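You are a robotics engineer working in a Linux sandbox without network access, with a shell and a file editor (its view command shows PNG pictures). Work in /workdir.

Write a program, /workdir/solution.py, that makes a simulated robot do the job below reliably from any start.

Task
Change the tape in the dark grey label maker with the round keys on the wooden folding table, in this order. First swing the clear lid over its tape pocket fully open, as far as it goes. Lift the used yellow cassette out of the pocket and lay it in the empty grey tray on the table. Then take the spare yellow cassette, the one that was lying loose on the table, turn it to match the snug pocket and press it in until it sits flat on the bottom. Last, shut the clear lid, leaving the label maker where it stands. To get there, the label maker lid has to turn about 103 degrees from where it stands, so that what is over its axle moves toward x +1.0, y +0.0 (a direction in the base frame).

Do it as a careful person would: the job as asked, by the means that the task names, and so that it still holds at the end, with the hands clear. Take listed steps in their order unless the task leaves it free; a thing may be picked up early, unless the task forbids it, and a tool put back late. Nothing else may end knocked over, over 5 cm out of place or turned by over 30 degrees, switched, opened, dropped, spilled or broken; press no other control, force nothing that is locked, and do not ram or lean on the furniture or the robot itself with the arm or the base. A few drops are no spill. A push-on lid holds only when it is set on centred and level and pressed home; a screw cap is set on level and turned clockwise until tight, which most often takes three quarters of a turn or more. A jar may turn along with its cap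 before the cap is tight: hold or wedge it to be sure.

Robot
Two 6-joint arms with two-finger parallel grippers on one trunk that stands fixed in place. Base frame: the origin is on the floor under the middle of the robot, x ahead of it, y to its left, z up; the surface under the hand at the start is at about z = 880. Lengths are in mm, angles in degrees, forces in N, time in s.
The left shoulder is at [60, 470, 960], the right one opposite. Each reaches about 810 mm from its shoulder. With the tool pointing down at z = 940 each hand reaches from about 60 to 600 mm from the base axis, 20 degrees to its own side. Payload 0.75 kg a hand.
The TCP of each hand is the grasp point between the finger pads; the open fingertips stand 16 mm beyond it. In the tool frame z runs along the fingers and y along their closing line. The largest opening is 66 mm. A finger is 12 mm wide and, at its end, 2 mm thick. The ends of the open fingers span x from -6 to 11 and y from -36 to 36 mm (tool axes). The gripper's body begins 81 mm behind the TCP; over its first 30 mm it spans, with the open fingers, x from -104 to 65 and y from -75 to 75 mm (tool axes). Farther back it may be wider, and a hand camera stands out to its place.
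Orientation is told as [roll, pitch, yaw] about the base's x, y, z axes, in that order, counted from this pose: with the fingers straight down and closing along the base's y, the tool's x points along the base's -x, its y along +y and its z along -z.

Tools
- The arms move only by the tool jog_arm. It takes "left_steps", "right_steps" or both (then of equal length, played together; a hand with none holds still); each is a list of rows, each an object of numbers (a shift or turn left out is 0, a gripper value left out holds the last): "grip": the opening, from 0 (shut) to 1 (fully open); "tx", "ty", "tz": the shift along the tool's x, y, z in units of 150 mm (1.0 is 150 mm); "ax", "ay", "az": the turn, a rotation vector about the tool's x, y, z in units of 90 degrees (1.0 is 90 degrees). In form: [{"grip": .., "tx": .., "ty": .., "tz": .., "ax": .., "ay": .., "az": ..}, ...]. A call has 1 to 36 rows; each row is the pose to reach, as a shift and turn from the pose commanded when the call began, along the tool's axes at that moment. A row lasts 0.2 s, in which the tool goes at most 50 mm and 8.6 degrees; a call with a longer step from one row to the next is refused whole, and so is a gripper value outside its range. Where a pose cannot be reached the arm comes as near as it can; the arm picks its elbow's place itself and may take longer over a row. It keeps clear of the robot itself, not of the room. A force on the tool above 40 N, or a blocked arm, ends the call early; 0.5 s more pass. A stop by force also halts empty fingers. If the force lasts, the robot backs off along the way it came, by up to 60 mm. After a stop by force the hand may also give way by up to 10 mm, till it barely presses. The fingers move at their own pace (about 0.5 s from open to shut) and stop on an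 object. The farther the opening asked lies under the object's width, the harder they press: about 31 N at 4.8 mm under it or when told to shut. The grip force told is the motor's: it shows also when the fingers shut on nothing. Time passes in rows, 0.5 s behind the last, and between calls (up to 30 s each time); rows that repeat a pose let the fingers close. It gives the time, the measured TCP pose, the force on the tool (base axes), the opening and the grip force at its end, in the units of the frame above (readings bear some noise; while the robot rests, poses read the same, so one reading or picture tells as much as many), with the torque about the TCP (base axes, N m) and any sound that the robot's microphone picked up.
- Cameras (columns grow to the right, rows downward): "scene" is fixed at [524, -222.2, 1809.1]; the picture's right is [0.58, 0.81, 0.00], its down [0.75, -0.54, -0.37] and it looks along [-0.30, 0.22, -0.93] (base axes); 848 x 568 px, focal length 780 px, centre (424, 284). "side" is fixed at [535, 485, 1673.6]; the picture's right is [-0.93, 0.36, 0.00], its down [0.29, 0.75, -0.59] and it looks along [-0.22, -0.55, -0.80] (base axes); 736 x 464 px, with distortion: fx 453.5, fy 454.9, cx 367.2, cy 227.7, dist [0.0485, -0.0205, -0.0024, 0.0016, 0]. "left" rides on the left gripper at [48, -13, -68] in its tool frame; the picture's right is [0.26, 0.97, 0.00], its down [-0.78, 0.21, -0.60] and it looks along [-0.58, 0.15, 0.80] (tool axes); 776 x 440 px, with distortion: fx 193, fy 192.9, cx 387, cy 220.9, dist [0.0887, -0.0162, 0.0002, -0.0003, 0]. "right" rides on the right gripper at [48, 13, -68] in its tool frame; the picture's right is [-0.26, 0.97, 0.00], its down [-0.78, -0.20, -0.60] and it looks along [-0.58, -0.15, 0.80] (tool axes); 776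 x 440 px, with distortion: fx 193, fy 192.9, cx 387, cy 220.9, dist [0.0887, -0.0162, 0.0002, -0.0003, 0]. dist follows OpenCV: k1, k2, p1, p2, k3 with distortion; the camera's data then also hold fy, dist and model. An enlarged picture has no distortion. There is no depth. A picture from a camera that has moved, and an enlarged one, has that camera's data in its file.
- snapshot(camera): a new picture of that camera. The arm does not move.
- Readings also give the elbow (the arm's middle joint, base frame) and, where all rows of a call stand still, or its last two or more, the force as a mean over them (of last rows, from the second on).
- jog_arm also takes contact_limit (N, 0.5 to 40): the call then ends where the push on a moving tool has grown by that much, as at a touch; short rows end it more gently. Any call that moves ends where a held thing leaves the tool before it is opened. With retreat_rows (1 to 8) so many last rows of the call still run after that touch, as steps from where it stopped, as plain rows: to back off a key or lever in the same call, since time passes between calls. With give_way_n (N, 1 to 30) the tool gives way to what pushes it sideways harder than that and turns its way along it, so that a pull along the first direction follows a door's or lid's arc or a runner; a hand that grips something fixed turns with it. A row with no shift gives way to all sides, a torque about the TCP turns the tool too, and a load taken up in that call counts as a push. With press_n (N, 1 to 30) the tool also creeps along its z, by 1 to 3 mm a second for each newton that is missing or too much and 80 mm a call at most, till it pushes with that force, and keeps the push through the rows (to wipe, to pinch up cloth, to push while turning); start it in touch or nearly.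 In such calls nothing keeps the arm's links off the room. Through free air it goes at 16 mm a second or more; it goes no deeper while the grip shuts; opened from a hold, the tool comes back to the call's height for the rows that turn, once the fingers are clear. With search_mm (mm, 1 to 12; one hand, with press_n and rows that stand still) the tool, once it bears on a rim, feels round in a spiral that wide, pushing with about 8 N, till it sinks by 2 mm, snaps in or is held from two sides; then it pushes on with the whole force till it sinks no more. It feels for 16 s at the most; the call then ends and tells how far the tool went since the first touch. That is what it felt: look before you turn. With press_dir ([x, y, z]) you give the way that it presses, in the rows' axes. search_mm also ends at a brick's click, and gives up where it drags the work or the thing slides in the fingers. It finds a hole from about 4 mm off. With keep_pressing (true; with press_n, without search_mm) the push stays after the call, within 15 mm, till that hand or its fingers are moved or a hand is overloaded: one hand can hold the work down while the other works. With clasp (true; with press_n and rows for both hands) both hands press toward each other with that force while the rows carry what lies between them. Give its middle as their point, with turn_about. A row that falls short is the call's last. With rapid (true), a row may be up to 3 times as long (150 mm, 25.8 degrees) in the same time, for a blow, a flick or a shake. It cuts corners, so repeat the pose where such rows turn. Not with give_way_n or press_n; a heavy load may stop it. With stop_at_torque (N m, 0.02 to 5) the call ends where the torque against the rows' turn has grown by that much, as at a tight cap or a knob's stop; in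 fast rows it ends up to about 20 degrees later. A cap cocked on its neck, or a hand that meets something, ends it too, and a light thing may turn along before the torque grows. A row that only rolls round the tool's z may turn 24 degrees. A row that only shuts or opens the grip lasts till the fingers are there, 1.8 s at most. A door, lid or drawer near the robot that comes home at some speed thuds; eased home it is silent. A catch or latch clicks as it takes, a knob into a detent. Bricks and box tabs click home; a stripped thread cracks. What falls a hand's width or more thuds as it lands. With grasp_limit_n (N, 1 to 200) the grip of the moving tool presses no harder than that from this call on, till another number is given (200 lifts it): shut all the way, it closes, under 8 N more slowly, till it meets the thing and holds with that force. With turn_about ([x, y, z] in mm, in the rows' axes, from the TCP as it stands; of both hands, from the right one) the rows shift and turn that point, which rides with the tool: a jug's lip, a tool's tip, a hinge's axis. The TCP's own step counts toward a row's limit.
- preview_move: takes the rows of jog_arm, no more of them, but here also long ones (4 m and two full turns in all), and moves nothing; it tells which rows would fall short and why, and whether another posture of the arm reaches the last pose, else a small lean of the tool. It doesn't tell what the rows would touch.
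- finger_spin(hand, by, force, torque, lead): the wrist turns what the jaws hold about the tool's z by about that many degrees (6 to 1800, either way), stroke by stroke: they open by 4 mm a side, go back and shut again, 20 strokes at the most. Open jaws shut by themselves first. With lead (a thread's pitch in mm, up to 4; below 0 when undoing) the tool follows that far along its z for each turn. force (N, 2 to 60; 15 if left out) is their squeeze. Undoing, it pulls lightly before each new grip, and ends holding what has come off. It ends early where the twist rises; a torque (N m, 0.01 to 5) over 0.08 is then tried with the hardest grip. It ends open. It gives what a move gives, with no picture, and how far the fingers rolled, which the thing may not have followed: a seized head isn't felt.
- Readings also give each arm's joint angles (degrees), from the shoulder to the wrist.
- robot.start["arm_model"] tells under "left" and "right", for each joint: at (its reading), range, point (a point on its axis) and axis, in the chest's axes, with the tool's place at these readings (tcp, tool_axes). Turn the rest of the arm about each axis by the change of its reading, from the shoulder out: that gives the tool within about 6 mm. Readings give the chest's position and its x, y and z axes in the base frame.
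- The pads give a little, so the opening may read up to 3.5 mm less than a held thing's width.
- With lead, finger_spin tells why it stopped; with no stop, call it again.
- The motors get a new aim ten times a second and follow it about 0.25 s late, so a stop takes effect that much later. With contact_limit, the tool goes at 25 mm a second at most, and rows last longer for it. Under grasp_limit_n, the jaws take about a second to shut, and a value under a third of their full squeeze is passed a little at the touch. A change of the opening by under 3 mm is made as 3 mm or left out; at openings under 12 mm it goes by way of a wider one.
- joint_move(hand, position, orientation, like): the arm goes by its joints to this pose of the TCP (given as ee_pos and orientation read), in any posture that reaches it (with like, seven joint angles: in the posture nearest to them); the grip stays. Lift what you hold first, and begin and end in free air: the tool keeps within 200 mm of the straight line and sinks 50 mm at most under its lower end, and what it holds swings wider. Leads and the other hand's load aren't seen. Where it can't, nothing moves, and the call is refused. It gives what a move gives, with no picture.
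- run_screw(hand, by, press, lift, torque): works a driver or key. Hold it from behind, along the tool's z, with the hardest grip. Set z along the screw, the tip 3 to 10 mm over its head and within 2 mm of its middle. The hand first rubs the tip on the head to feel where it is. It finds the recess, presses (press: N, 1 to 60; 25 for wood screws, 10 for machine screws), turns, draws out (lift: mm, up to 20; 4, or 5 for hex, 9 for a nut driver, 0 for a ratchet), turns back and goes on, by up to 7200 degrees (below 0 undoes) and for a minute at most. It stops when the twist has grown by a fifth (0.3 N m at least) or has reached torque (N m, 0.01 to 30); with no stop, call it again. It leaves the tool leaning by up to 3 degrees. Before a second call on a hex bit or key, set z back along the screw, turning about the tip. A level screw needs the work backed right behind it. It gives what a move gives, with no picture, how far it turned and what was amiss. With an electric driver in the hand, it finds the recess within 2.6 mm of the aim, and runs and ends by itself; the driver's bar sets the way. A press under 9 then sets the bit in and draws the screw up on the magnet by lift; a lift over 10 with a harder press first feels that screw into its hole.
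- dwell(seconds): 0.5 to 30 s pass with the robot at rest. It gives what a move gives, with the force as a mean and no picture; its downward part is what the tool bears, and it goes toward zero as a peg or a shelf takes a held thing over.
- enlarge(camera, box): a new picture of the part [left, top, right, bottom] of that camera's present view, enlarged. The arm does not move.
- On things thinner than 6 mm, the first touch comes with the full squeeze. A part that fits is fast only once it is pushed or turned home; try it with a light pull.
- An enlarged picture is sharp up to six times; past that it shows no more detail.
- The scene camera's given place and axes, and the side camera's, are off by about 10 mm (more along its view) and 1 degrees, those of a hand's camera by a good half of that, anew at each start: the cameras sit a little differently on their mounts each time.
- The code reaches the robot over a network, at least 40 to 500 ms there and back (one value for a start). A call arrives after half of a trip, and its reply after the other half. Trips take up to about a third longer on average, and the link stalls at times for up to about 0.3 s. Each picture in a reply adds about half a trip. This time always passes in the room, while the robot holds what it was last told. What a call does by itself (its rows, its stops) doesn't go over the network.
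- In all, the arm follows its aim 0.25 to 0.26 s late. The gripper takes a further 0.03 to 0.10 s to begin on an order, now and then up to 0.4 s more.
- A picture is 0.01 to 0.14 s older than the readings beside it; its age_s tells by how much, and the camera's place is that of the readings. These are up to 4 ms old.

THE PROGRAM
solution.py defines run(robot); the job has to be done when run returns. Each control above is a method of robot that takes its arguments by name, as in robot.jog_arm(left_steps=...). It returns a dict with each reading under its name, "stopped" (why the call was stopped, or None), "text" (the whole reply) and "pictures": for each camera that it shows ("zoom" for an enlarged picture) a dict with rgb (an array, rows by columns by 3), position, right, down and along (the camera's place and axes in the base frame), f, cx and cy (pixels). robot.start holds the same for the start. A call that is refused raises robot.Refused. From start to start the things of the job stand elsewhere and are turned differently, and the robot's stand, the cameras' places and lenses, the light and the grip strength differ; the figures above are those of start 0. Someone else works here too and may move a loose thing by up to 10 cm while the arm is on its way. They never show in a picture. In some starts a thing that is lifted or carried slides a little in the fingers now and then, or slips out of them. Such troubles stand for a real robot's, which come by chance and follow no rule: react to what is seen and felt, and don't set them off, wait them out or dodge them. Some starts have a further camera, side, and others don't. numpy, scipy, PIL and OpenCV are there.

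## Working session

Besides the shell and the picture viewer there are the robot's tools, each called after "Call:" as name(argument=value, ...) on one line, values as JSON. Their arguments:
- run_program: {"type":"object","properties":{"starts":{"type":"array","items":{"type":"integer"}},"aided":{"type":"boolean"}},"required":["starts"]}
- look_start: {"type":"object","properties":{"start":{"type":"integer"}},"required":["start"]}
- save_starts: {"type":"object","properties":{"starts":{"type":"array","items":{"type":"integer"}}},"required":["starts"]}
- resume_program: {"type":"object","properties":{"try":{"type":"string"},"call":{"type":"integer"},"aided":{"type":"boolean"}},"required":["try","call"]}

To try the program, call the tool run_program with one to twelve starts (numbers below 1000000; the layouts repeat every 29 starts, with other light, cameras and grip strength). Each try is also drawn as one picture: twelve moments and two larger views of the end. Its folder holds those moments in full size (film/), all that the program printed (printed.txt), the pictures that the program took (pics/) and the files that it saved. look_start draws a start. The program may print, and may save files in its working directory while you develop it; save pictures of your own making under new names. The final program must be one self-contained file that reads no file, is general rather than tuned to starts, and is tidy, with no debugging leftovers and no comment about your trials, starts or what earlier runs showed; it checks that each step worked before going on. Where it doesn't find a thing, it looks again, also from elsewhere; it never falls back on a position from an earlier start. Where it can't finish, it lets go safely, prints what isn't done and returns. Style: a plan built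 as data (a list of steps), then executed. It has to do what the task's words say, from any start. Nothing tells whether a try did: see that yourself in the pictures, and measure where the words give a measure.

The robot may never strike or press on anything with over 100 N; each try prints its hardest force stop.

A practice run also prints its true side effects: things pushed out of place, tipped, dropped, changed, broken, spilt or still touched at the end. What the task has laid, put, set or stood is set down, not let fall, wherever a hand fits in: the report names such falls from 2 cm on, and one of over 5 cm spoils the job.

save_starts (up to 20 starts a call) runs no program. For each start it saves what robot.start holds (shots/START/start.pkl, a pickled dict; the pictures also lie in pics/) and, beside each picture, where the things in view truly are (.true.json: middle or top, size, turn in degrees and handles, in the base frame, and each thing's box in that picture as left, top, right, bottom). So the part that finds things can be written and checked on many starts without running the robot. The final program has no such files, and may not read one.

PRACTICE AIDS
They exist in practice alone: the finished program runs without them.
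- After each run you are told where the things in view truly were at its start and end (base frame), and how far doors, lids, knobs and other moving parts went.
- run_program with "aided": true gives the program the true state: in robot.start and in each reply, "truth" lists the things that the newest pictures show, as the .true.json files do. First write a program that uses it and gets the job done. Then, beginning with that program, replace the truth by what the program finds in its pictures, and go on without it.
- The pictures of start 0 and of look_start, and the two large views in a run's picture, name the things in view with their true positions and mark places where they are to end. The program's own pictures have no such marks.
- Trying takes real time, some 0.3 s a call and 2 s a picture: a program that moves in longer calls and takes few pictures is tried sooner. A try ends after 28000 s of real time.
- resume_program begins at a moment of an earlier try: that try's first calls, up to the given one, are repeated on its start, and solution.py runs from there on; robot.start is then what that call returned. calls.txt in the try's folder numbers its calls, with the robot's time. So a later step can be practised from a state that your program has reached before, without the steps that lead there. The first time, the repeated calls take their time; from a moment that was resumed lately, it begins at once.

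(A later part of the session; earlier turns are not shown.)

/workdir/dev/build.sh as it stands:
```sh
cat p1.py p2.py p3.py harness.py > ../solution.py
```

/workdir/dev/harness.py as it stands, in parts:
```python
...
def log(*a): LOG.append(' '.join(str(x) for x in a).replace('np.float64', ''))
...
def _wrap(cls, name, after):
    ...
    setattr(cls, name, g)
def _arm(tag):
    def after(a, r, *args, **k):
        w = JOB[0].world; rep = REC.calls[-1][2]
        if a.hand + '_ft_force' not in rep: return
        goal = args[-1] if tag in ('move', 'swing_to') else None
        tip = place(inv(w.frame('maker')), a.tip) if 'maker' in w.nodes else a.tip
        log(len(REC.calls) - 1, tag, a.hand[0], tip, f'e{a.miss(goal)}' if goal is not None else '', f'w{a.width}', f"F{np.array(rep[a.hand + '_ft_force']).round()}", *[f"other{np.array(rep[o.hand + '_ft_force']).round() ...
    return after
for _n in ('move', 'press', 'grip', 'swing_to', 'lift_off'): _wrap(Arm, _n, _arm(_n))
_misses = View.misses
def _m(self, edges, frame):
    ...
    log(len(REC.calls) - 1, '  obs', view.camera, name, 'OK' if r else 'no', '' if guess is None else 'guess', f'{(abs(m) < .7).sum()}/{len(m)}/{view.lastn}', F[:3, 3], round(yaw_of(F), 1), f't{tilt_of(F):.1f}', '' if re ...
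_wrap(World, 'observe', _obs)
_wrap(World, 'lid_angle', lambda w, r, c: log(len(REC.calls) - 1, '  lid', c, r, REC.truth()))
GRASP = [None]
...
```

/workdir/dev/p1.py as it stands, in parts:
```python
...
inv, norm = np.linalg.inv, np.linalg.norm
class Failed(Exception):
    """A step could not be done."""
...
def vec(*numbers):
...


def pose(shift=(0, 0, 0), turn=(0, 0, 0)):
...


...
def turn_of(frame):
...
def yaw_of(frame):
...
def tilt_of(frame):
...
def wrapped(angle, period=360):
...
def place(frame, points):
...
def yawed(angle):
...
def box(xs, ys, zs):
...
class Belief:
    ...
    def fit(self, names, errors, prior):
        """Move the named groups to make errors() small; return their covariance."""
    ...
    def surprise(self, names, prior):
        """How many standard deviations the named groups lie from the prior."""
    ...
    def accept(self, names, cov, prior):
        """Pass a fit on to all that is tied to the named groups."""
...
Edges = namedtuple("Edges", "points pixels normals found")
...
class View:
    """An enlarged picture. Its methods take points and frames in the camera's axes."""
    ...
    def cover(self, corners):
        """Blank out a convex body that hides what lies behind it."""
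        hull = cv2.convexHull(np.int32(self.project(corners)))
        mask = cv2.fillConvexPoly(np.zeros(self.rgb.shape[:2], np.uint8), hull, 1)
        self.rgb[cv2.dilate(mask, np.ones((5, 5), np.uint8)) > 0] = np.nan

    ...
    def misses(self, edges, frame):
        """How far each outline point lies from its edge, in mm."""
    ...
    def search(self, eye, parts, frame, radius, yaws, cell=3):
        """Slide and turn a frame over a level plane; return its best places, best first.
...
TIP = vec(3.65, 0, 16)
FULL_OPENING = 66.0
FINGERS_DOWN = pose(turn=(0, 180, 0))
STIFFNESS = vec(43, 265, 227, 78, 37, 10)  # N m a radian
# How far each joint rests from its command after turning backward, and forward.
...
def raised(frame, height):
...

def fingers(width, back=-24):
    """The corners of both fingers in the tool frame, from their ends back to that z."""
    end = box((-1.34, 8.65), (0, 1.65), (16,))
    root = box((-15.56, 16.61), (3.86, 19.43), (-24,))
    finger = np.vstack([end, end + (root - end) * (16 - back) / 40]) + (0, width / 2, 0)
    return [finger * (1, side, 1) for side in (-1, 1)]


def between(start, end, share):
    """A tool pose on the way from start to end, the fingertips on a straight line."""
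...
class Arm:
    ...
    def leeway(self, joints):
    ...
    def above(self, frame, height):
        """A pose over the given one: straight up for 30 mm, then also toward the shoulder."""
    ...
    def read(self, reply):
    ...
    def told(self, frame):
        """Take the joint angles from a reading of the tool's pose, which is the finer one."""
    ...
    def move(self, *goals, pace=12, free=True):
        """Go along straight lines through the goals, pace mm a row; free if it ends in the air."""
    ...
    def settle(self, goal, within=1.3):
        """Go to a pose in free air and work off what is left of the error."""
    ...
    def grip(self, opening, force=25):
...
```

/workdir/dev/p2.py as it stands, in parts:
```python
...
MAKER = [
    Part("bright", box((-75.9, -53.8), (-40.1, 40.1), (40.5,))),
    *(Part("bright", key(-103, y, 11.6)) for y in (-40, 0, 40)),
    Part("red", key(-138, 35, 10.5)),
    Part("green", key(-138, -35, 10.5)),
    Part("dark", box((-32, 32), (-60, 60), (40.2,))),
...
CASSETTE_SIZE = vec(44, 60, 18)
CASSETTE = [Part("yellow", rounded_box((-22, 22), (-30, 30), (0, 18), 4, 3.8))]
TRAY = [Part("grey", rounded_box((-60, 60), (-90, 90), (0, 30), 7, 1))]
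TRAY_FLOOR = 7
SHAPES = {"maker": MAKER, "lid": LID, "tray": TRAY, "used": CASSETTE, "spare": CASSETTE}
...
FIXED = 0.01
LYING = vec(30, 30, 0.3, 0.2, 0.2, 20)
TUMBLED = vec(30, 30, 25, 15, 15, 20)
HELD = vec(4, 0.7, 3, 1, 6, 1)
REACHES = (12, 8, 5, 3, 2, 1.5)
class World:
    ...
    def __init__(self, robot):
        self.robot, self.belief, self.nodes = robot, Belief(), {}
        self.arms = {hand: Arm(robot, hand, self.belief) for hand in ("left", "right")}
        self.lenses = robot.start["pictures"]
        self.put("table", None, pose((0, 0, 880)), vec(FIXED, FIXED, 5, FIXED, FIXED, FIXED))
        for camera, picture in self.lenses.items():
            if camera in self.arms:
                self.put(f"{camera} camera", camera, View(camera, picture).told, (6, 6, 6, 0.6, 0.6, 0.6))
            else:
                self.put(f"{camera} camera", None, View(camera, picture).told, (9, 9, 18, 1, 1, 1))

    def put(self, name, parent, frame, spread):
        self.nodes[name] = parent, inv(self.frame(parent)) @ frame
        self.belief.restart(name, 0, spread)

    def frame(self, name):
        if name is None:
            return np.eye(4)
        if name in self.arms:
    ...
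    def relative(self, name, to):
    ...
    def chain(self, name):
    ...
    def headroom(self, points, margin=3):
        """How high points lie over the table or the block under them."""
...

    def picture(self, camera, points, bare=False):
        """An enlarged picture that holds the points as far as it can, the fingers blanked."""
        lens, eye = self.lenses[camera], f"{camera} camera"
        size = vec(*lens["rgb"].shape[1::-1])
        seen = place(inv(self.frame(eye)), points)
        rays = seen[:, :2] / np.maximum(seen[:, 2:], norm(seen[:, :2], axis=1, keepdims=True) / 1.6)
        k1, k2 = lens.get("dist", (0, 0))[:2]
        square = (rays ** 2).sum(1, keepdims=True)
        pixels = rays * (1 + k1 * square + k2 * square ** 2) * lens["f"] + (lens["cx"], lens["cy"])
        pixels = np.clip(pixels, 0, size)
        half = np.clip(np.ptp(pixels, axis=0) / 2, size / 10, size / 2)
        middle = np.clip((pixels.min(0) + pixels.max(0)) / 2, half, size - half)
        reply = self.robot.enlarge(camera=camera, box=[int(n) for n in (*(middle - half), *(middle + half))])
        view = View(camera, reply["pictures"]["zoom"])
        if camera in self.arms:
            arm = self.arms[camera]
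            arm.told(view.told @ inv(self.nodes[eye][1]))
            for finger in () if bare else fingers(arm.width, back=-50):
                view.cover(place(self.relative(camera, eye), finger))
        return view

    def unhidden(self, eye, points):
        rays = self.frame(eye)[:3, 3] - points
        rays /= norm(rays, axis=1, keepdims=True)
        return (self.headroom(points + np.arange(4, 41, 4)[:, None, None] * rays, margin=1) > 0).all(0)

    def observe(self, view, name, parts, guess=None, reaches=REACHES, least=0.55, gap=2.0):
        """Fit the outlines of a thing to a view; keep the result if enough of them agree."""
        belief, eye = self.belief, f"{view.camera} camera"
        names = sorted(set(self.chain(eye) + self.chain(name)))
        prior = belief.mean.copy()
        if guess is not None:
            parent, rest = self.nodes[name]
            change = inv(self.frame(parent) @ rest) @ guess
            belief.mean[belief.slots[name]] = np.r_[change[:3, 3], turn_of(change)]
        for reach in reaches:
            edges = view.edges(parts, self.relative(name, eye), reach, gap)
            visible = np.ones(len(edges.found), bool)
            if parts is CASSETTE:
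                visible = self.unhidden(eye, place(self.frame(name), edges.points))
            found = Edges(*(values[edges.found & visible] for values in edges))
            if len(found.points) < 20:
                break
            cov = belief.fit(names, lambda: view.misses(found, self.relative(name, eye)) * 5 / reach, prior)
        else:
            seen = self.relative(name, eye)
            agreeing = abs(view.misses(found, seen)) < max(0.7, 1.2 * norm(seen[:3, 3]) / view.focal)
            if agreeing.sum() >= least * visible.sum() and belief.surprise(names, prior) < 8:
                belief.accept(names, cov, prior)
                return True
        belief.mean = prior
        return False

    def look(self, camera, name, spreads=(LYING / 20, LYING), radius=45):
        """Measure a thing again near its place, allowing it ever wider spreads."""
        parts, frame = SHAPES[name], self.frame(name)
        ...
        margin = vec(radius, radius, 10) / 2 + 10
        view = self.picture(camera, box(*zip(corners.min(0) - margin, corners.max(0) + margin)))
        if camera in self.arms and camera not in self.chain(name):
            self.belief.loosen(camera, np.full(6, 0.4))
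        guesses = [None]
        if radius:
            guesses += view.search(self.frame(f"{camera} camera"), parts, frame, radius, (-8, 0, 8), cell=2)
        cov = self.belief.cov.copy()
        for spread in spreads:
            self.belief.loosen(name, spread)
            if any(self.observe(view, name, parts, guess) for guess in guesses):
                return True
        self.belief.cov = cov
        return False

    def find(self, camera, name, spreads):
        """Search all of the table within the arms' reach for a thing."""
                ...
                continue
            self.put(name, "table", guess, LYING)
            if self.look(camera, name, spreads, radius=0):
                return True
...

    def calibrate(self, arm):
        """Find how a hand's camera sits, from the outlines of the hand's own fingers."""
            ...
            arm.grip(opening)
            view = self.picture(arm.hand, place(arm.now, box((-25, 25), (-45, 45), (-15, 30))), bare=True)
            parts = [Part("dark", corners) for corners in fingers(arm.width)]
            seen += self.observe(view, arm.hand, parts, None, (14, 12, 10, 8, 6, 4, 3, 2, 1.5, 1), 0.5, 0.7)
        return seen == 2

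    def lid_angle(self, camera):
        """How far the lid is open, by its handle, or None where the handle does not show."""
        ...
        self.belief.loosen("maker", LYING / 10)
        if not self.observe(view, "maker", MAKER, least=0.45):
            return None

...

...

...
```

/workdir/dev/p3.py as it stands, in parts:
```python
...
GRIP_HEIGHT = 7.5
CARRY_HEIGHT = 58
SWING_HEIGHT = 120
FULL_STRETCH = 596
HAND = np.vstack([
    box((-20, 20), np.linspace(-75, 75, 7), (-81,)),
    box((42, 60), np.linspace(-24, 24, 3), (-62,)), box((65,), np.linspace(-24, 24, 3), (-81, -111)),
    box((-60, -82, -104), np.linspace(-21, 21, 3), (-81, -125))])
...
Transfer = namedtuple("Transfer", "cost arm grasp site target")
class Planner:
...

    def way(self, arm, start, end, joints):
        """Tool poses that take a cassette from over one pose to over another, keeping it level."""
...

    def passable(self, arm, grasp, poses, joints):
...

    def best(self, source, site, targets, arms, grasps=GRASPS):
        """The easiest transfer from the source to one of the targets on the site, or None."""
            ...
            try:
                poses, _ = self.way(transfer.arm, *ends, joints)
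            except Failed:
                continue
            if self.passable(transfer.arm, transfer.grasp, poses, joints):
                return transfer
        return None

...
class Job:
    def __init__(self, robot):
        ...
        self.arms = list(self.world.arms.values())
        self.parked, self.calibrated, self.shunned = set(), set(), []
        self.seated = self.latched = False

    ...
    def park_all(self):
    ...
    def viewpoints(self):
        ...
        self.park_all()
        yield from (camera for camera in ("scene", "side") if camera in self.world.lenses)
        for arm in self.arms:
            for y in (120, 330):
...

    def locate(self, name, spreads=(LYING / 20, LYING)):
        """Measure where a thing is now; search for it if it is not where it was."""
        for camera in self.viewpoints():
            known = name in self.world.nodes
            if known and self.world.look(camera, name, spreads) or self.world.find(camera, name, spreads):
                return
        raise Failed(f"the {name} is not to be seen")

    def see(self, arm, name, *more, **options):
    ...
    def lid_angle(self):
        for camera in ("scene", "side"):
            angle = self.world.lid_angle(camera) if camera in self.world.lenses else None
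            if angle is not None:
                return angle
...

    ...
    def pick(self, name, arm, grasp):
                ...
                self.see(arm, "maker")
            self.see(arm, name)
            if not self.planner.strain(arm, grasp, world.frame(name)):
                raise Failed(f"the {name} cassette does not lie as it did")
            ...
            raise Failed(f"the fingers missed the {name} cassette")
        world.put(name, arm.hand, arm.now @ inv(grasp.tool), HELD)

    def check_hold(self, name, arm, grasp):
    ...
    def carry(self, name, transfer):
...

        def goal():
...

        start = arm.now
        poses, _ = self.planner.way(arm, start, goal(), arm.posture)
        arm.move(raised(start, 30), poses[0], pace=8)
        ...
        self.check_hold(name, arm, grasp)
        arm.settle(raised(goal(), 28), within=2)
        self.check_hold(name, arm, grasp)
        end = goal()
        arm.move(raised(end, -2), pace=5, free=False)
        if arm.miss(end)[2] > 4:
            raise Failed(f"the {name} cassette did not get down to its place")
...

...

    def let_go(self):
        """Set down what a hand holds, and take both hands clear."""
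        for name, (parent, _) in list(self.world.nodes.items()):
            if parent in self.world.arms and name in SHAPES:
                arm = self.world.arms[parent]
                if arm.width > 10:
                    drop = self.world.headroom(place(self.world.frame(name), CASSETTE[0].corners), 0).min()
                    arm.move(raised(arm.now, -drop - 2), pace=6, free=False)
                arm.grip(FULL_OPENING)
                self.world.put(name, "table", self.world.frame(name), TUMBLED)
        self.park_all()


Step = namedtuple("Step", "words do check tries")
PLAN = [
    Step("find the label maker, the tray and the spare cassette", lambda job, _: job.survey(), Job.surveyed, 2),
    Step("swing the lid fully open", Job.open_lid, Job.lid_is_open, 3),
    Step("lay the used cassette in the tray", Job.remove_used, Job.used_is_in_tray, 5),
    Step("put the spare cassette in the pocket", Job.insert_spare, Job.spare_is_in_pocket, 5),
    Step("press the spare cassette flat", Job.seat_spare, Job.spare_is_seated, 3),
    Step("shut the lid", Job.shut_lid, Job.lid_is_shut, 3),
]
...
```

View /tmp/a.png

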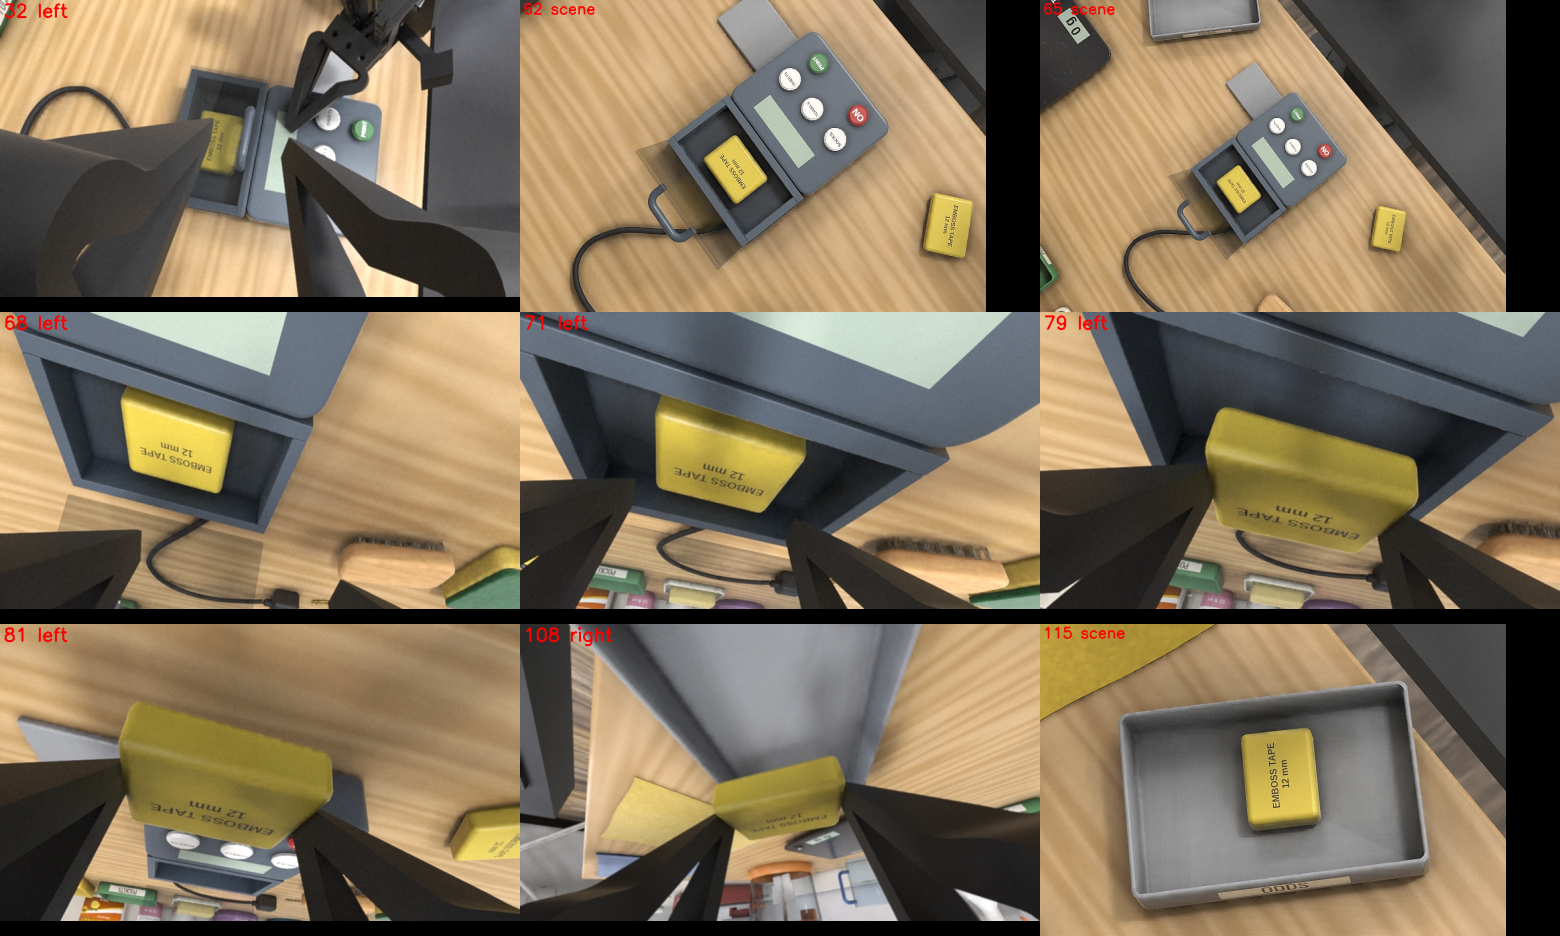

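```bash
cd /workdir/dev; python - <<'E'
import json,glob,collections
S=collections.Counter()
for f in glob.glob('../shots/*/**/*scene*.true.json',recursive=True):
    d=json.load(open(f))
    for t in (d if isinstance(d,list) else d.get('things',d)):
        if any(k in t['name'] for k in('bay','cassette','odds','maker lid')): S[(t['name'],str(t.get('size')),t.get('now'),str(t.get('shut_open')),t.get('tilt'), t.get('yaw') if 'bay' in t['name'] or t['name'].startswith('label tape') else '')]+=1
for k,v in sorted(S.items(),key=str): print(v,k)
E
python - <<'E'
s=open('/workdir/dev/p1.py').read()
s=s.replace('''        """Blank out a convex body that hides what lies behind it."""
''','''        """Blank out a convex body that hides what lies behind it."""
        if corners[:, 2].min() < 5:
            return
''')
open('/workdir/dev/p1.py','w').write(s)

s=open('/workdir/dev/p2.py').read()
s=s.replace("TRAY_FLOOR = 7","TRAY_FLOOR = 4")
s=s.replace('''    def picture(self, camera, points, bare=False):
        """An enlarged picture that holds the points as far as it can, the fingers blanked."""''','''    def held(self):
        return {name: self.arms[parent] for name, (parent, _) in self.nodes.items()
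                if parent in self.arms and name in SHAPES}

    def picture(self, camera, points, subject=None):
        """An enlarged picture that holds the points as far as it can, with the hands blanked."""''')
s=s.replace('''            arm = self.arms[camera]
            arm.told(view.told @ inv(self.nodes[eye][1]))
            for finger in () if bare else fingers(arm.width, back=-50):
                view.cover(place(self.relative(camera, eye), finger))
        return view
''','''            self.arms[camera].told(view.told @ inv(self.nodes[eye][1]))
            covers = [(name, CASSETTE[0].corners) for name in self.held()]
            for hand, arm in self.arms.items():
                bodies = fingers(arm.width, -50) if hand == camera else fingers(arm.width, -81) + [HAND]
                covers += [(hand, corners) for corners in bodies]
            for name, corners in covers:
                if name != subject:
                    view.cover(place(self.relative(name, eye), corners))
        return view
''')
s=s.replace('''        return (self.headroom(points + np.arange(4, 41, 4)[:, None, None] * rays, margin=1) > 0).all(0)
''','''        return (self.headroom(points + np.arange(8, 45, 4)[:, None, None] * rays, margin=1) > -1).all(0)
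''')
a=s.index('    def observe('); b=s.index('    def look(')
s=s[:a]+'''    def align(self, view, name, parts, names, prior, reaches, gap):
        """Fit a thing's outlines to a view: the share that agrees, the mean and its covariance."""
        belief, eye = self.belief, f"{view.camera} camera"
        for reach in reaches:
            edges = view.edges(parts, self.relative(name, eye), reach, gap)
            visible = np.ones(len(edges.found), bool)
            if parts is CASSETTE:
                visible = self.unhidden(eye, place(self.frame(name), edges.points))
            found = Edges(*(values[edges.found & visible] for values in edges))
            if len(found.points) < 20:
                return 0, None, None
            cov = belief.fit(names, lambda: view.misses(found, self.relative(name, eye)) * 5 / reach, prior)
        seen = self.relative(name, eye)
        agreeing = abs(view.misses(found, seen)) < max(0.7, 1.2 * norm(seen[:3, 3]) / view.focal)
        return agreeing.sum() / visible.sum() * (belief.surprise(names, prior) < 8), belief.mean, cov

    def observe(self, view, name, parts, guesses=(), reaches=REACHES, gap=2.0):
        """Fit a thing from its place and from other guesses; keep the best fit if it is good."""
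        belief = self.belief
        names = sorted(set(self.chain(f"{view.camera} camera") + self.chain(name)))
        prior, fits = belief.mean, []
        for guess in (None, *guesses):
            belief.mean = prior.copy()
            if guess is not None:
                parent, rest = self.nodes[name]
                change = inv(self.frame(parent) @ rest) @ guess
                belief.mean[belief.slots[name]] = np.r_[change[:3, 3], turn_of(change)]
            fits.append(self.align(view, name, parts, names, prior, reaches, gap))
            if fits[-1][0] > 0.7:
                break
        share, belief.mean, cov = max(fits, key=lambda fit: fit[0])
        if share < (0.42 if parts is MAKER else 0.55):
            belief.mean = prior
            return False
        belief.accept(names, cov, prior)
        return True

'''+s[b:]
s=s.replace("corners.max(0) + margin)))\n","corners.max(0) + margin)), name)\n")
s=s.replace('''        guesses = [None]
        if radius:
            guesses += view.search(self.frame(f"{camera} camera"), parts, frame, radius, (-8, 0, 8), cell=2)
''','''        guesses = view.search(self.frame(f"{camera} camera"), parts, frame, radius, (-8, 0, 8), 2) if radius else ()
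''')
s=s.replace("if any(self.observe(view, name, parts, guess) for guess in guesses):","if self.observe(view, name, parts, guesses):")
s=s.replace("(-15, 30))), bare=True)","(-15, 30))), arm.hand)")
s=s.replace("parts, None, (14, 12, 10, 8, 6, 4, 3, 2, 1.5, 1), 0.5, 0.7)","parts, (), (14, 12, 10, 8, 6, 4, 3, 2, 1.5, 1), 0.7)")
s=s.replace('self.observe(view, "maker", MAKER, least=0.45)','self.observe(view, "maker", MAKER)')
s=s.replace('''            self.put(name, "table", guess, LYING)
''','''            self.put(name, "table", self.landed(camera, guess) if SHAPES[name] is CASSETTE else guess, LYING)
''')
s=s.replace('''    def find(self, camera, name, spreads):''','''    def landed(self, camera, frame):
        """Where a cassette that seems to lie on the table meets the first thing along the line of sight."""
        ray = self.frame(f"{camera} camera")[:3, 3] - frame[:3, 3]
        for height in range(46, 0, -2):
            there = pose(ray / ray[2] * height) @ frame
            if -3 < self.headroom(place(there, SOLE), -4).min() < 0.5:
                return there
        return frame

    def find(self, camera, name, spreads):''')
s=s.replace('''TRAY = [Part''','''SOLE = box(np.linspace(-22, 22, 7), np.linspace(-30, 30, 9), (0,))
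TRAY = [Part''')
open('/workdir/dev/p2.py','w').write(s)

s=open('/workdir/dev/p3.py').read()
a=s.index('HAND = np.vstack(['); b=s.index('RESTS = ')
hand=s[a:b]; s=s[:a]+s[b:]
p=open('/workdir/dev/p1.py').read()
p=p.replace('FINGERS_DOWN = pose(turn=(0, 180, 0))\n','FINGERS_DOWN = pose(turn=(0, 180, 0))\n'+hand)
open('/workdir/dev/p1.py','w').write(p)
open('/workdir/dev/p3.py','w').write(s)

s=open('/workdir/dev/harness.py').read()
a=s.index('_misses = View.misses'); b=s.index("_wrap(World, 'observe'")
s=s[:a]+'''SH = []
_wrap(World, 'align', lambda w, r, *a: SH.append(f'{r[0]:.2f}'))
def _obs(w, r, view, name, parts, *a, **k):
    F = w.frame(name); par = w.nodes.get(name, (None,))[0]
    rel = inv(GRASP[0].tool @ w.relative(name, par)) if par in w.arms and name in SHAPES else None
    log(len(REC.calls) - 1, '  obs', view.camera, name, 'OK' if r else 'NO', ','.join(SH), F[:3, 3], round(yaw_of(F), 1), f't{tilt_of(F):.1f}', '' if rel is None else f'hold {rel[:3,3]} {turn_of(rel)}'); SH.clear()
'''+s[b:]
s=s.replace("        if a.hand + '_ft_force' not in rep: return\n","        if a.hand + '_ft_force' not in rep or tag == 'lift_off' and LAST[0] == len(REC.calls): return\n        LAST[0] = len(REC.calls)\n").replace("def _arm(tag):","LAST = [0]\ndef _arm(tag):")
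open('/workdir/dev/harness.py','w').write(s)
E
python replay.py ../runs/011_start1 | grep -E "obs|lid |!!|replay|Error|Trace" | cut -c1-150
```

```text
20 ('label maker lid', 'None', -0.0, '[0.0, 105.0]', None, '')
20 ('label maker tape bay', '[120.0, 64.0]', None, 'None', None, -90.0)
20 ('label tape cassette', '[60.0, 44.0, 18.0]', None, 'None', 0, -90.0)
20 ('odds and ends tray', '[180.0, 120.0, 30.0]', None, 'None', 0, '')
20 ('spare tape cassette', '[60.0, 44.0, 18.0]', None, 'None', 0, '')
0 lift_off l [ 255.3  131.1 1107.7]  w65.9 F[ 0.  0. -0.]  | lid -0 bay [460,50,896] -90 t0 U[460,50,905] -90 t0 S[317,235,889] 39 t0
5   obs left left OK 0.67 [ 169.5  268.4 1101.8] 0.1 t14.6 
7   obs left left OK 0.85 [ 168.7  268.3 1101.3] 0.1 t14.4 
10   obs right right OK 0.74 [ 169.7 -268.7 1101.5] 0.2 t14.5 
12   obs right right OK 0.85 [ 169.5 -268.7 1101.5] 0.2 t14.5 
14   obs scene maker OK 0.79 [462.8  49.2 880.3] -0.2 t0.0 
16   obs scene tray OK 0.95 [ 318.5 -238.4  880.4] 58.8 t0.1 
18   obs scene spare OK 0.90 [317.2 235.2 880.3] -51.0 t0.0 
== swing the lid fully open
19   obs scene maker OK 0.75 [458.2  50.7 880.4] -0.1 t0.0 
22   obs right maker OK 0.65,0.76 [460.7  53.6 881.4] 0.4 t0.0 
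24   obs right maker OK 0.73 [460.5  53.3 881.5] 0.3 t0.0 
32   obs left maker OK 0.41,0.62 [462.9  49.3 883. ] 0.1 t0.0 
34   obs left maker OK 0.66,0.66,0.66,0.66 [463.1  49.2 883. ] 0.1 t0.0 
39 grip l [-26.7  -4.7  60.3]  w7.2 F[-8.  6.  0.] other[ 3.  5. 17.]  | lid 0 bay [459,50,896] -90 t0 U[459,50,905] -90 t0 S[317,235,889] 39 t0
40 move l [-27.4  -3.8  60.4] e[-0.1  1.2 -8.7] w7.2 F[  0.  -1. -15.] other[ 2.  5. 18.]  | lid 0.1 bay [459,51,896] -90 t0 U[459,51,905] -90 t0 S[31
41 move l [-28.6  -2.5  60.7] e[ -1.3   2.5 -17.4] w7.2 F[ -1.  -2. -20.] other[ 1.  5. 17.]  | lid 0.4 bay [458,52,896] -89 t0 U[458,52,905] -89 t0 S
42 move l [-24.2  -1.3  75. ] e[  3.1   3.6 -12.1] w7.2 F[  6.  -4. -16.] other[ 1.  5. 17.]  | lid 12 bay [457,53,896] -89 t0 U[457,53,905] -89 t0 S[
43 move l [-17.7  -4.7  81.4] e[-3.   0.3 -3.5] w7.2 F[-21.  16.  -2.] other[ 1.  3. 17.]  | lid 17.5 bay [459,50,896] -90 t0 U[459,49,905] -90 t0 S[3
44 move l [-7.3 -5.7 93.9] e[-3.2 -0.7 -1.9] w7.4 F[-21.  15.  -1.] other[ 2.  2. 18.]  | lid 29.7 bay [460,49,896] -91 t0 U[460,49,905] -91 t0 S[317,
45 move l [  3.6  -5.8 103. ] e[-4.9 -0.8 -1.4] w7.4 F[-20.  11.  -3.] other[ 1.  3. 17.]  | lid 40.8 bay [460,49,896] -91 t0 U[460,49,905] -91 t0 S[3
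46 move l [ 17.1  -6.2 109.8] e[-5.4 -1.3 -0.3] w7.4 F[-20.  12.  -2.] other[ 1.  2. 17.]  | lid 52.9 bay [460,49,896] -91 t0 U[460,49,905] -91 t0 S[3
48 grip l [ 17.   -6.1 109.7]  w18.2 F[-2.  1. -1.] other[ 2.  3. 17.]  | lid 52.8 bay [460,49,896] -91 t0 U[460,49,905] -91 t0 S[317,235,889] 39 t0
51 grip l [ 15.1  91.  137.9]  w0.0 F[14. -8. -0.] other[ 0.  2. 16.]  | lid 52.7 bay [460,49,896] -91 t0 U[460,49,905] -91 t0 S[317,235,889] 39 t0
53 move l [ 55.9  49.5 117.5] e[-2.  -0.5 -1. ] w0.0 F[-24.  11.  -3.] other[ 2.  3. 15.]  | lid 105 bay [461,48,896] -91 t0 U[461,48,905] -91 t0 S[31
59 lift_off r [-65.1 -20.5  59.4]  w0.0 F[ -8. -11.  -4.]  | lid 105 bay [460,46,896] -91 t0 U[460,46,905] -91 t0 S[317,235,889] 39 t0
62   obs scene maker OK 0.77 [462.2  46.6 883. ] -1.2 t0.0 
62   lid scene 104.5 | lid 105 bay [460,46,896] -91 t0 U[460,46,905] -91 t0 S[317,235,889] 39 t0
63   obs scene tray OK 0.96 [ 321.9 -237.7  883.1] 59.0 t0.2 
64   obs scene used OK 0.99 [462.   46.6 899. ] -1.2 t0.0 
68   obs left maker OK 0.74 [463.   45.9 883.6] -1.3 t0.0 
69   obs left used OK 0.99 [463.   45.8 899.6] -1.3 t0.0 
71   obs left maker OK 0.82 [462.9  46.1 883.6] -1.3 t0.0 
72   obs left used OK 1.00 [462.8  46.  899.6] -1.6 t0.0 
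78 move l [-4.8  1.9 63.3] e[-1.2 -1.9 -2.2] w59.0 F[ 14. -19.   0.]  | lid 105 bay [460,46,896] -91 t0 U[454,48,943] -91 t1 S[317,235,889] 39 t0
79   obs left used OK 0.90 [456.3  48.  937. ] -1.4 t2.0 hold [1.6 0.1 2.2] [ 0.  -1.3 -0.2]
80 move l [-201.6  -34.2   65. ] e[ 0.4  0.5 -0.5] w59.0 F[  4. -18.  -1.]  | lid 105 bay [460,46,896] -91 t0 U[256,16,945] -91 t0 S[317,235,889] 39 t
81   obs left maker OK 0.79 [463.   46.1 883.5] -1.4 t0.0 
82   obs left used OK 0.92 [259.8  16.6 938.9] -1.6 t0.4 hold [ 0.9 -0.1  2.5] [-0.1 -0.5 -0.2]
83 move l [-192.7  -51.2   40. ] e[ 1.5 -1.1  2.1] w59.0 F[-4. 18. -1.]  | lid 105 bay [460,46,896] -91 t0 U[265,0,920] -91 t0 S[317,235,889] 39 t0
84 move l [-194.   -52.9   39.6] e[ 0.1 -2.8  1.6] w59.0 F[  4. -21.   0.]  | lid 105 bay [460,46,896] -91 t0 U[263,-2,919] -91 t1 S[317,235,889] 39 t
85 move l [-195.6  -49.1   37.8] e[-1.3  1.  -0.2] w59.0 F[  4. -20.  -2.]  | lid 105 bay [460,46,896] -91 t0 U[262,2,917] -91 t0 S[317,235,889] 39 t0
86   obs left used OK 1.00 [265.4   2.1 910.8] -0.9 t0.5 hold [ 0.6 -0.2  2.6] [-0.4  0.  -0.5]
87 move l [-194.7  -52.3   10.1] e[-0.3 -2.2  2. ] w59.0 F[-0. -6.  8.]  | lid 105 bay [460,46,896] -91 t0 U[263,-1,890] -91 t1 S[317,235,889] 39 t0
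88 grip l [-195.   -52.1    9.7]  w65.9 F[-1.  2. -1.]  | lid 105 bay [460,46,896] -91 t0 U[263,-1,889] -91 t0 S[317,235,889] 39 t0
92   obs scene tray OK 0.94 [ 322.2 -238.   883.7] 59.0 t0.3 
93   obs scene used OK 0.67,0.67,0.32,0.24,0.28,0.25,0.00 [266.4  -0.8 883.6] -1.5 t0.0 
96   obs right maker OK 0.65,0.65,0.65,0.65 [462.5  45.6 884.1] -1.5 t0.0 
97   obs right used OK 0.98 [266.2   0.2 883.9] -1.9 t0.0 
99   obs right maker OK 0.64,0.64,0.36,0.64,0.31 [462.6  45.7 884.2] -1.6 t0.0 
100   obs right used OK 0.95 [265.9  -1.6 884.1] -1.4 t0.0 
104 grip r [-195.2  -51.9    6.8]  w59.0 F[-1. -3.  5.]  | lid 105 bay [460,46,896] -91 t0 U[263,0,889] -91 t0 S[317,235,889] 39 t0
105 move r [-201.8  -68.4   68.8] e[-0.2 -0.4  3.1] w59.0 F[ 6. 18. -1.]  | lid 105 bay [460,46,896] -91 t0 U[257,-16,951] -91 t1 S[317,235,889] 39 t0
106   obs right used OK 0.91 [258.9 -17.6 946.3] -1.2 t0.3 hold [-0.8  0.  -1.1] [ 0.1 -0.1  0.2]
107 move r [-140.9 -293.1   66.4] e[3.1 3.5 0.8] w59.0 F[ 7. 13.  1.]  | lid 105 bay [460,46,896] -91 t0 U[312,-244,949] -121 t0 S[317,235,889] 39 t0
108   obs right tray OK 1.00 [ 321.5 -237.1  883.9] 58.8 t0.3 
replay ends 109 enlarge
```

```bash
cd /workdir/dev; python - <<'E'
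s=open('p2.py').read()
a=s.index('''        if camera in self.arms:
            self.arms[camera].told('''); b=s.index('    def unhidden(')
s=s[:a]+'''        if camera in self.arms:
            self.arms[camera].told(view.told @ inv(self.nodes[eye][1]))
        covers = [(name, CASSETTE[0].corners) for name in self.held()]
        for hand, arm in self.arms.items():
            bodies = fingers(arm.width, -50) if hand == camera else fingers(arm.width, -81) + [HAND]
            covers += [(hand, corners) for corners in bodies]
        for name, corners in covers:
            if name != subject:
                view.cover(place(self.relative(name, eye), corners))
        return view

'''+s[b:]
a=s.index('    def find(self'); b=s.index('    def calibrate(')
s=s[:a]+'''    def find(self, camera, name):
        """Search all of the table within the arms' reach for a thing, nearest to its last place first."""
        middle, radius, parts = vec(420, 0, self.level), 520, SHAPES[name]
        view = self.picture(camera, middle + box((-250, 300), (-radius, radius), (0,)))
        yaws = np.arange(-60, 61, 6) if parts is MAKER else np.arange(-90, 90, 6)
        twins = [self.frame(other) for other in self.nodes if other != name and SHAPES.get(other) is parts]
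        guesses = [guess for guess in view.search(self.frame(f"{camera} camera"), parts, pose(middle), radius, yaws)
                   if min(norm(guess[:3, 3] - arm.shoulder) for arm in self.arms.values()) < 760
                   and all(norm((guess - twin)[:2, 3]) > 30 for twin in twins)]
        if name in self.nodes:
            guesses.sort(key=lambda guess: norm((guess - self.frame(name))[:2, 3]) // 130)
        nodes, belief = dict(self.nodes), copy.deepcopy(self.belief.__dict__)
        for spread, guess in itertools.product((LYING, TUMBLED) if parts is CASSETTE else (LYING,), guesses):
            self.put(name, "table", self.landed(camera, guess) if parts is CASSETTE else guess, spread)
            if self.look(camera, name, (FIXED,), radius=0):
                return True
        self.nodes, self.belief.__dict__ = nodes, belief
        return False

'''+s[b:]
s=s.replace('''        nodes, belief = dict(self.nodes), copy.deepcopy(self.belief.__dict__)
        for spread, guess in itertools.product((LYING, TUMBLED) if parts is CASSETTE else (LYING,), guesses):
''','''        last = self.frame(name) if name in self.nodes else None
        for spread, guess in itertools.product((LYING, TUMBLED) if parts is CASSETTE else (LYING,), guesses):
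''').replace('''        self.nodes, self.belief.__dict__ = nodes, belief
''','''        if last is None:
            self.nodes.pop(name, None)
        else:
            self.put(name, "table", last, LYING)
''')
s=s.replace('''        self.lenses = robot.start["pictures"]
''','''        self.lenses = robot.start["pictures"]
        self.fixed_cameras = [camera for camera in ("scene", "side") if camera in self.lenses]
''')
open('p2.py','w').write(s)

s=open('p3.py').read()
s=s.replace("CARRY_HEIGHT = 58","CARRY_HEIGHT = 42")
a=s.index('    def way(self'); b=s.index('    def best(')
s=s[:a]+'''    def way(self, arm, grasp, start, end, joints):
        """Tool poses that take a cassette from over one pose to over another, level and low."""
        start, end = (arm.above(tool, max(CARRY_HEIGHT + GRIP_HEIGHT + self.world.level - place(tool, TIP)[2], 0))
                      for tool in (start, end))
        change = arm.reach(end) - joints
        rough = arm.side * (change[5] - change[0])
        turn = rough + wrapped(yaw_of(end) - yaw_of(start) - rough)
        unturned = turned(end, -turn)
        poses = [turned(between(start, unturned, share), turn * share) for share in np.linspace(0, 1, 13)]
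        load = np.vstack([HAND, place(inv(grasp.tool), SOLE)])
        lacks = [CLEARANCE - self.world.headroom(place(tool, load), 12).min() for tool in poses]
        poses = [raised(tool, max(0, *lacks[max(i - 1, 0):i + 2])) for i, tool in enumerate(poses)]
        for tool in poses:
            joints = arm.reach(tool, joints)
            if max(lacks) > 35 or arm.leeway(joints) < 6:
                raise Failed("the way is blocked")
        return poses

'''+s[b:]
s=s.replace('''                poses, _ = self.way(transfer.arm, *ends, joints)
            except Failed:
                continue
            if self.passable(transfer.arm, transfer.grasp, poses, joints):
                return transfer
''','''                self.way(transfer.arm, transfer.grasp, *ends, joints)
            except Failed:
                continue
            return transfer
''')
s=s.replace("SWING_HEIGHT = 120","CLEARANCE = 11\nSWING_HEIGHT = 120")
s=s.replace('''        yield from (camera for camera in ("scene", "side") if camera in self.world.lenses)
''','''        yield from self.world.fixed_cameras
''')
s=s.replace('''    def locate(self, name, spreads=(LYING / 20, LYING)):''','''    def locate(self, name):''')
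s=s.replace('''            known = name in self.world.nodes
            if known and self.world.look(camera, name, spreads) or self.world.find(camera, name, spreads):
                return
''','''            known = name in self.world.nodes and name not in self.dropped
            if known and self.world.look(camera, name) or self.world.find(camera, name):
                self.dropped.discard(name)
                return
''')
s=s.replace("self.parked, self.calibrated, self.shunned = set(), set(), []","self.parked, self.calibrated, self.dropped, self.shunned = set(), set(), set(), []\n        self.way_back = None")
s=s.replace('''        for camera in ("scene", "side"):
            angle = self.world.lid_angle(camera) if camera in self.world.lenses else None
''','''        for camera in self.world.fixed_cameras:
            angle = self.world.lid_angle(camera)
''')
s=s.replace('''            self.see(arm, name)
''','''            self.see(arm, name, (LYING / 20, LYING, TUMBLED / 3))
''')
s=s.replace('''        world.put(name, arm.hand, arm.now @ inv(grasp.tool), HELD)
''','''        self.way_back = Transfer(0, arm, grasp, "table", world.relative(name, "table"))
        world.put(name, arm.hand, arm.now @ inv(grasp.tool), HELD)
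''')
a=s.index('        start = arm.now\n        poses, _'); b=s.index('        arm.settle(raised(goal(), 28)')
s=s[:a]+'''        def travel():
            poses = self.planner.way(arm, grasp, arm.now, goal(), arm.posture)
            rise = place(poses[0], TIP)[2] - arm.tip[2]
            if rise > 5:
                arm.move(raised(arm.now, min(rise, 30)), poses[0], pace=8)
                self.check_hold(name, arm, grasp)
            arm.move(*poses[1:], pace=14)

        travel()
        if site in SHAPES and not world.look(arm.hand, site):
            if not any(world.find(camera, site) for camera in (*world.fixed_cameras, arm.hand)):
                raise Failed(f"the {site} is not to be seen")
            travel()
            self.see(arm, site)
        self.check_hold(name, arm, grasp)
'''+s[b:]
s=s.replace('''        arm.move(raised(end, -2), pace=5, free=False)
''','''        arm.move(raised(end, -4), pace=5, free=False)
''')
a=s.index('    def let_go(self):'); b=s.index('Step = namedtuple')
s=s[:a]+'''    def let_go(self):
        """Put back what a hand still holds, or else set it down, and take both hands clear."""
        world = self.world
        for name, arm in world.held().items():
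            arm.grip(0)
            if arm.width > CASSETTE_SIZE[0] - 8:
                try:
                    self.carry(name, self.way_back)
                    continue
                except Failed as trouble:
                    print(f"putting the {name} cassette back: {trouble}")
            if arm.width > CASSETTE_SIZE[0] - 8:
                drop = world.headroom(place(world.frame(name), SOLE), 0).min()
                arm.move(raised(arm.now, -drop - 3), pace=6, free=False)
                arm.grip(FULL_OPENING)
            world.put(name, "table", world.frame(name), LYING)
            self.dropped.add(name)
        self.park_all()


'''+s[b:]
open('p3.py','w').write(s)

s=open('p1.py').read()
s=s.replace('''def fingers(width, back=-24):''','''def turned(tool, angle):
    """The tool pose turned about the upright line through the fingertips."""
    tip = place(tool, TIP)
    return pose(tip) @ yawed(angle) @ pose(-tip) @ tool


def fingers(width, back=-24):''')
open('p1.py','w').write(s)
E
cat tplan.py; python tplan.py 2>&1 | tail -45 | cut -c1-220
```

```text
from replay import *
import json,glob,time
for n in range(20):
    st=pickle.load(open(f'../shots/{n}/start.pkl','rb')); T={}
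    for f in glob.glob(f'../shots/{n}/pics/*.true.json'):
        for t in json.load(open(f))['things']: T[t['name']]=t
    class R: start=st
    w=World(R); P=Planner(w)
    for k,tn in(('maker','label maker tape bay'),('spare','spare tape cassette'),('tray','odds and ends tray')):
        t=T[tn]; w.put(k,'table',pose((*(t.get('top') or t['centre'])[:2],880))@yawed(t['yaw']+90),LYING)
    LOG.clear(); t0=time.time()
    for src,site,tg in((w.frame('maker')@POCKET,'tray',IN_TRAY),(w.frame('spare'),'maker',IN_POCKET)):
        for i in range(3):
            try: t=P.first_leg(src,site,tg,lambda:RESTS,GRASPS)
            except Exception as e: log('FAIL',e); break
            src=w.frame(t.site)@t.target
            if any(t.target is x for x in tg): break
    print(n,w.frame('maker')[:2,3],f'{time.time()-t0:.0f}s',' |'.join(l.replace('  plan','').replace('cost ','c').replace('head ','h').replace('lean ','l').replace('spin ','s') for l in LOG).replace('  ',' '))
0 [460. 100.] 5s  left c0.6 h0 l22 s180 maker [-195. -50.  0.] 0 | right c0.8 h0 l31 s0 tray [0. 0. 4.] 0 | left c0.8 h0 l31 s0 maker [ 0. 0. 16.] 0
1 [460.  50.] 7s  left c0.5 h0 l27 s0 maker [-195. -50.  0.] 0 | right c0.7 h0 l31 s0 tray [0. 0. 4.] 90 | left c2.6 h180 l22 s0 maker [ 0. 0. 16.] 180
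2 [460. 100.] 0s  left c8.0 h0 l35 s0 tray [ 0. -25.  4.] 150 | left c1.4 h180 l12 s180 maker [ 0. 0. 16.] 180
3 [460.  50.] 6s  left c0.5 h0 l27 s0 maker [-195. -50.  0.] 0 | right c0.7 h0 l22 s180 tray [0. 0. 4.] 0 | left c1.0 h0 l31 s0 maker [ 0. 0. 16.] 0
4 [460.  50.] 7s  left c0.5 h0 l27 s0 maker [-195. -50.  0.] 0 | right c0.7 h0 l27 s0 tray [0. 0. 4.] 30 | left c0.8 h0 l31 s0 maker [ 0. 0. 16.] 0
5 [460.  50.] 7s  left c0.5 h0 l27 s0 maker [-195. -50.  0.] 0 | right c0.7 h0 l31 s0 tray [0. 0. 4.] -60 | left c1.0 h0 l31 s0 maker [ 0. 0. 16.] 0
6 [510.  50.] 6s  left c1.8 h0 l31 s0 maker [-195. -50.  0.] 0 | right c0.7 h0 l27 s0 tray [0. 0. 4.] 60 | left c4.0 h0 l31 s0 maker [ 0. 0. 16.] 0
7 [460.   0.] 1s  right c4.2 h0 l31 s0 tray [0. 0. 4.] 180 | left c4.2 h180 l31 s0 maker [ 0. 0. 16.] 180
8 [460.  50.] 7s  left c0.5 h0 l27 s0 maker [-195. -50.  0.] 0 | right c0.7 h0 l31 s0 tray [0. 0. 4.] -150 | left c0.9 h180 l31 s0 maker [ 0. 0. 16.] 180
9 [460. -50.] 3s  right c1.1 h0 l31 s0 tray [0. 0. 4.] 150 | left c1.0 h0 l12 s0 maker [-195.  50.  0.] 0 | right c0.5 h0 l27 s0 maker [ 0. 0. 16.] 0
10 [510.  50.] 6s  left c1.8 h0 l31 s0 maker [-195. -50.  0.] 0 | right c0.6 h0 l31 s0 tray [0. 0. 4.] -120 | left c5.4 h180 l31 s0 maker [ 0. 0. 16.] 180
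11 [460.  50.] 7s  left c0.5 h0 l27 s0 maker [-195. -50.  0.] 0 | right c0.5 h0 l31 s0 tray [0. 0. 4.] -120 | left c1.4 h0 l22 s180 maker [ 0. 0. 16.] 0
12 [460.  50.] 7s  left c0.5 h0 l27 s0 maker [-195. -50.  0.] 0 | right c0.6 h0 l31 s0 tray [0. 0. 4.] 120 | left c1.9 h0 l22 s180 maker [ 0. 0. 16.] 0
13 [460.  50.] 7s  left c0.5 h0 l27 s0 maker [-195. -50.  0.] 0 | right c0.6 h0 l27 s0 tray [0. 0. 4.] -120 | left c1.0 h0 l22 s180 maker [ 0. 0. 16.] 0
14 [460.  50.] 7s  left c0.5 h0 l27 s0 maker [-195. -50.  0.] 0 | right c0.7 h0 l31 s0 tray [0. 0. 4.] 60 | left c1.0 h180 l31 s0 maker [ 0. 0. 16.] 180
15 [460.  50.] 7s  left c0.5 h0 l27 s0 maker [-195. -50.  0.] 0 | right c0.6 h0 l31 s0 tray [0. 0. 4.] 60 | left c1.0 h0 l31 s0 maker [ 0. 0. 16.] 0
16 [510.   0.] 12s  right c11.1 h0 l35 s0 tray [0. 0. 4.] -60 | left c12.0 h180 l35 s0 maker [ 0. 0. 16.] 180
17 [460.  50.] 7s  left c0.5 h0 l27 s0 maker [-195. -50.  0.] 0 | right c0.6 h0 l27 s0 tray [0. 0. 4.] 150 | left c0.7 h0 l31 s0 maker [ 0. 0. 16.] 0
18 [460.   0.] 1s  right c4.2 h0 l31 s0 tray [0. 0. 4.] 120 | left c6.6 h180 l31 s0 maker [ 0. 0. 16.] 180
19 [460.  50.] 7s  left c0.5 h0 l27 s0 maker [-195. -50.  0.] 0 | right c0.8 h0 l31 s0 tray [0. 0. 4.] 150 | left c0.8 h180 l27 s0 maker [ 0. 0. 16.] 180
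```

```bash
cd /workdir/dev; python - <<'E'
s=open('p3.py').read()
s=s.replace("def way(self, arm, grasp, start, end, joints):","def way(self, arm, hold, start, end, joints):")
s=s.replace("load = np.vstack([HAND, place(inv(grasp.tool), SOLE)])","load = np.vstack([HAND, place(hold, SOLE)])")
s=s.replace("self.way(transfer.arm, transfer.grasp, *ends, joints)","self.way(transfer.arm, inv(transfer.grasp.tool), *ends, joints)")
a=s.index('        def travel():'); b=s.index('        travel()\n        if site')
s=s[:a]+'''        def travel():
            arm.move(*self.planner.way(arm, world.relative(name, arm.hand), arm.now, goal(), arm.posture), pace=14)

'''+s[b:]
s=s.replace('''        world.put(name, arm.hand, arm.now @ inv(grasp.tool), HELD)
''','''        world.put(name, arm.hand, arm.now @ inv(grasp.tool), HELD)
        arm.move(raised(tool, 32), pace=8)
        self.check_hold(name, arm, grasp)
''')
open('p3.py','w').write(s)
E
sh build.sh
```

```text
(no output)
```

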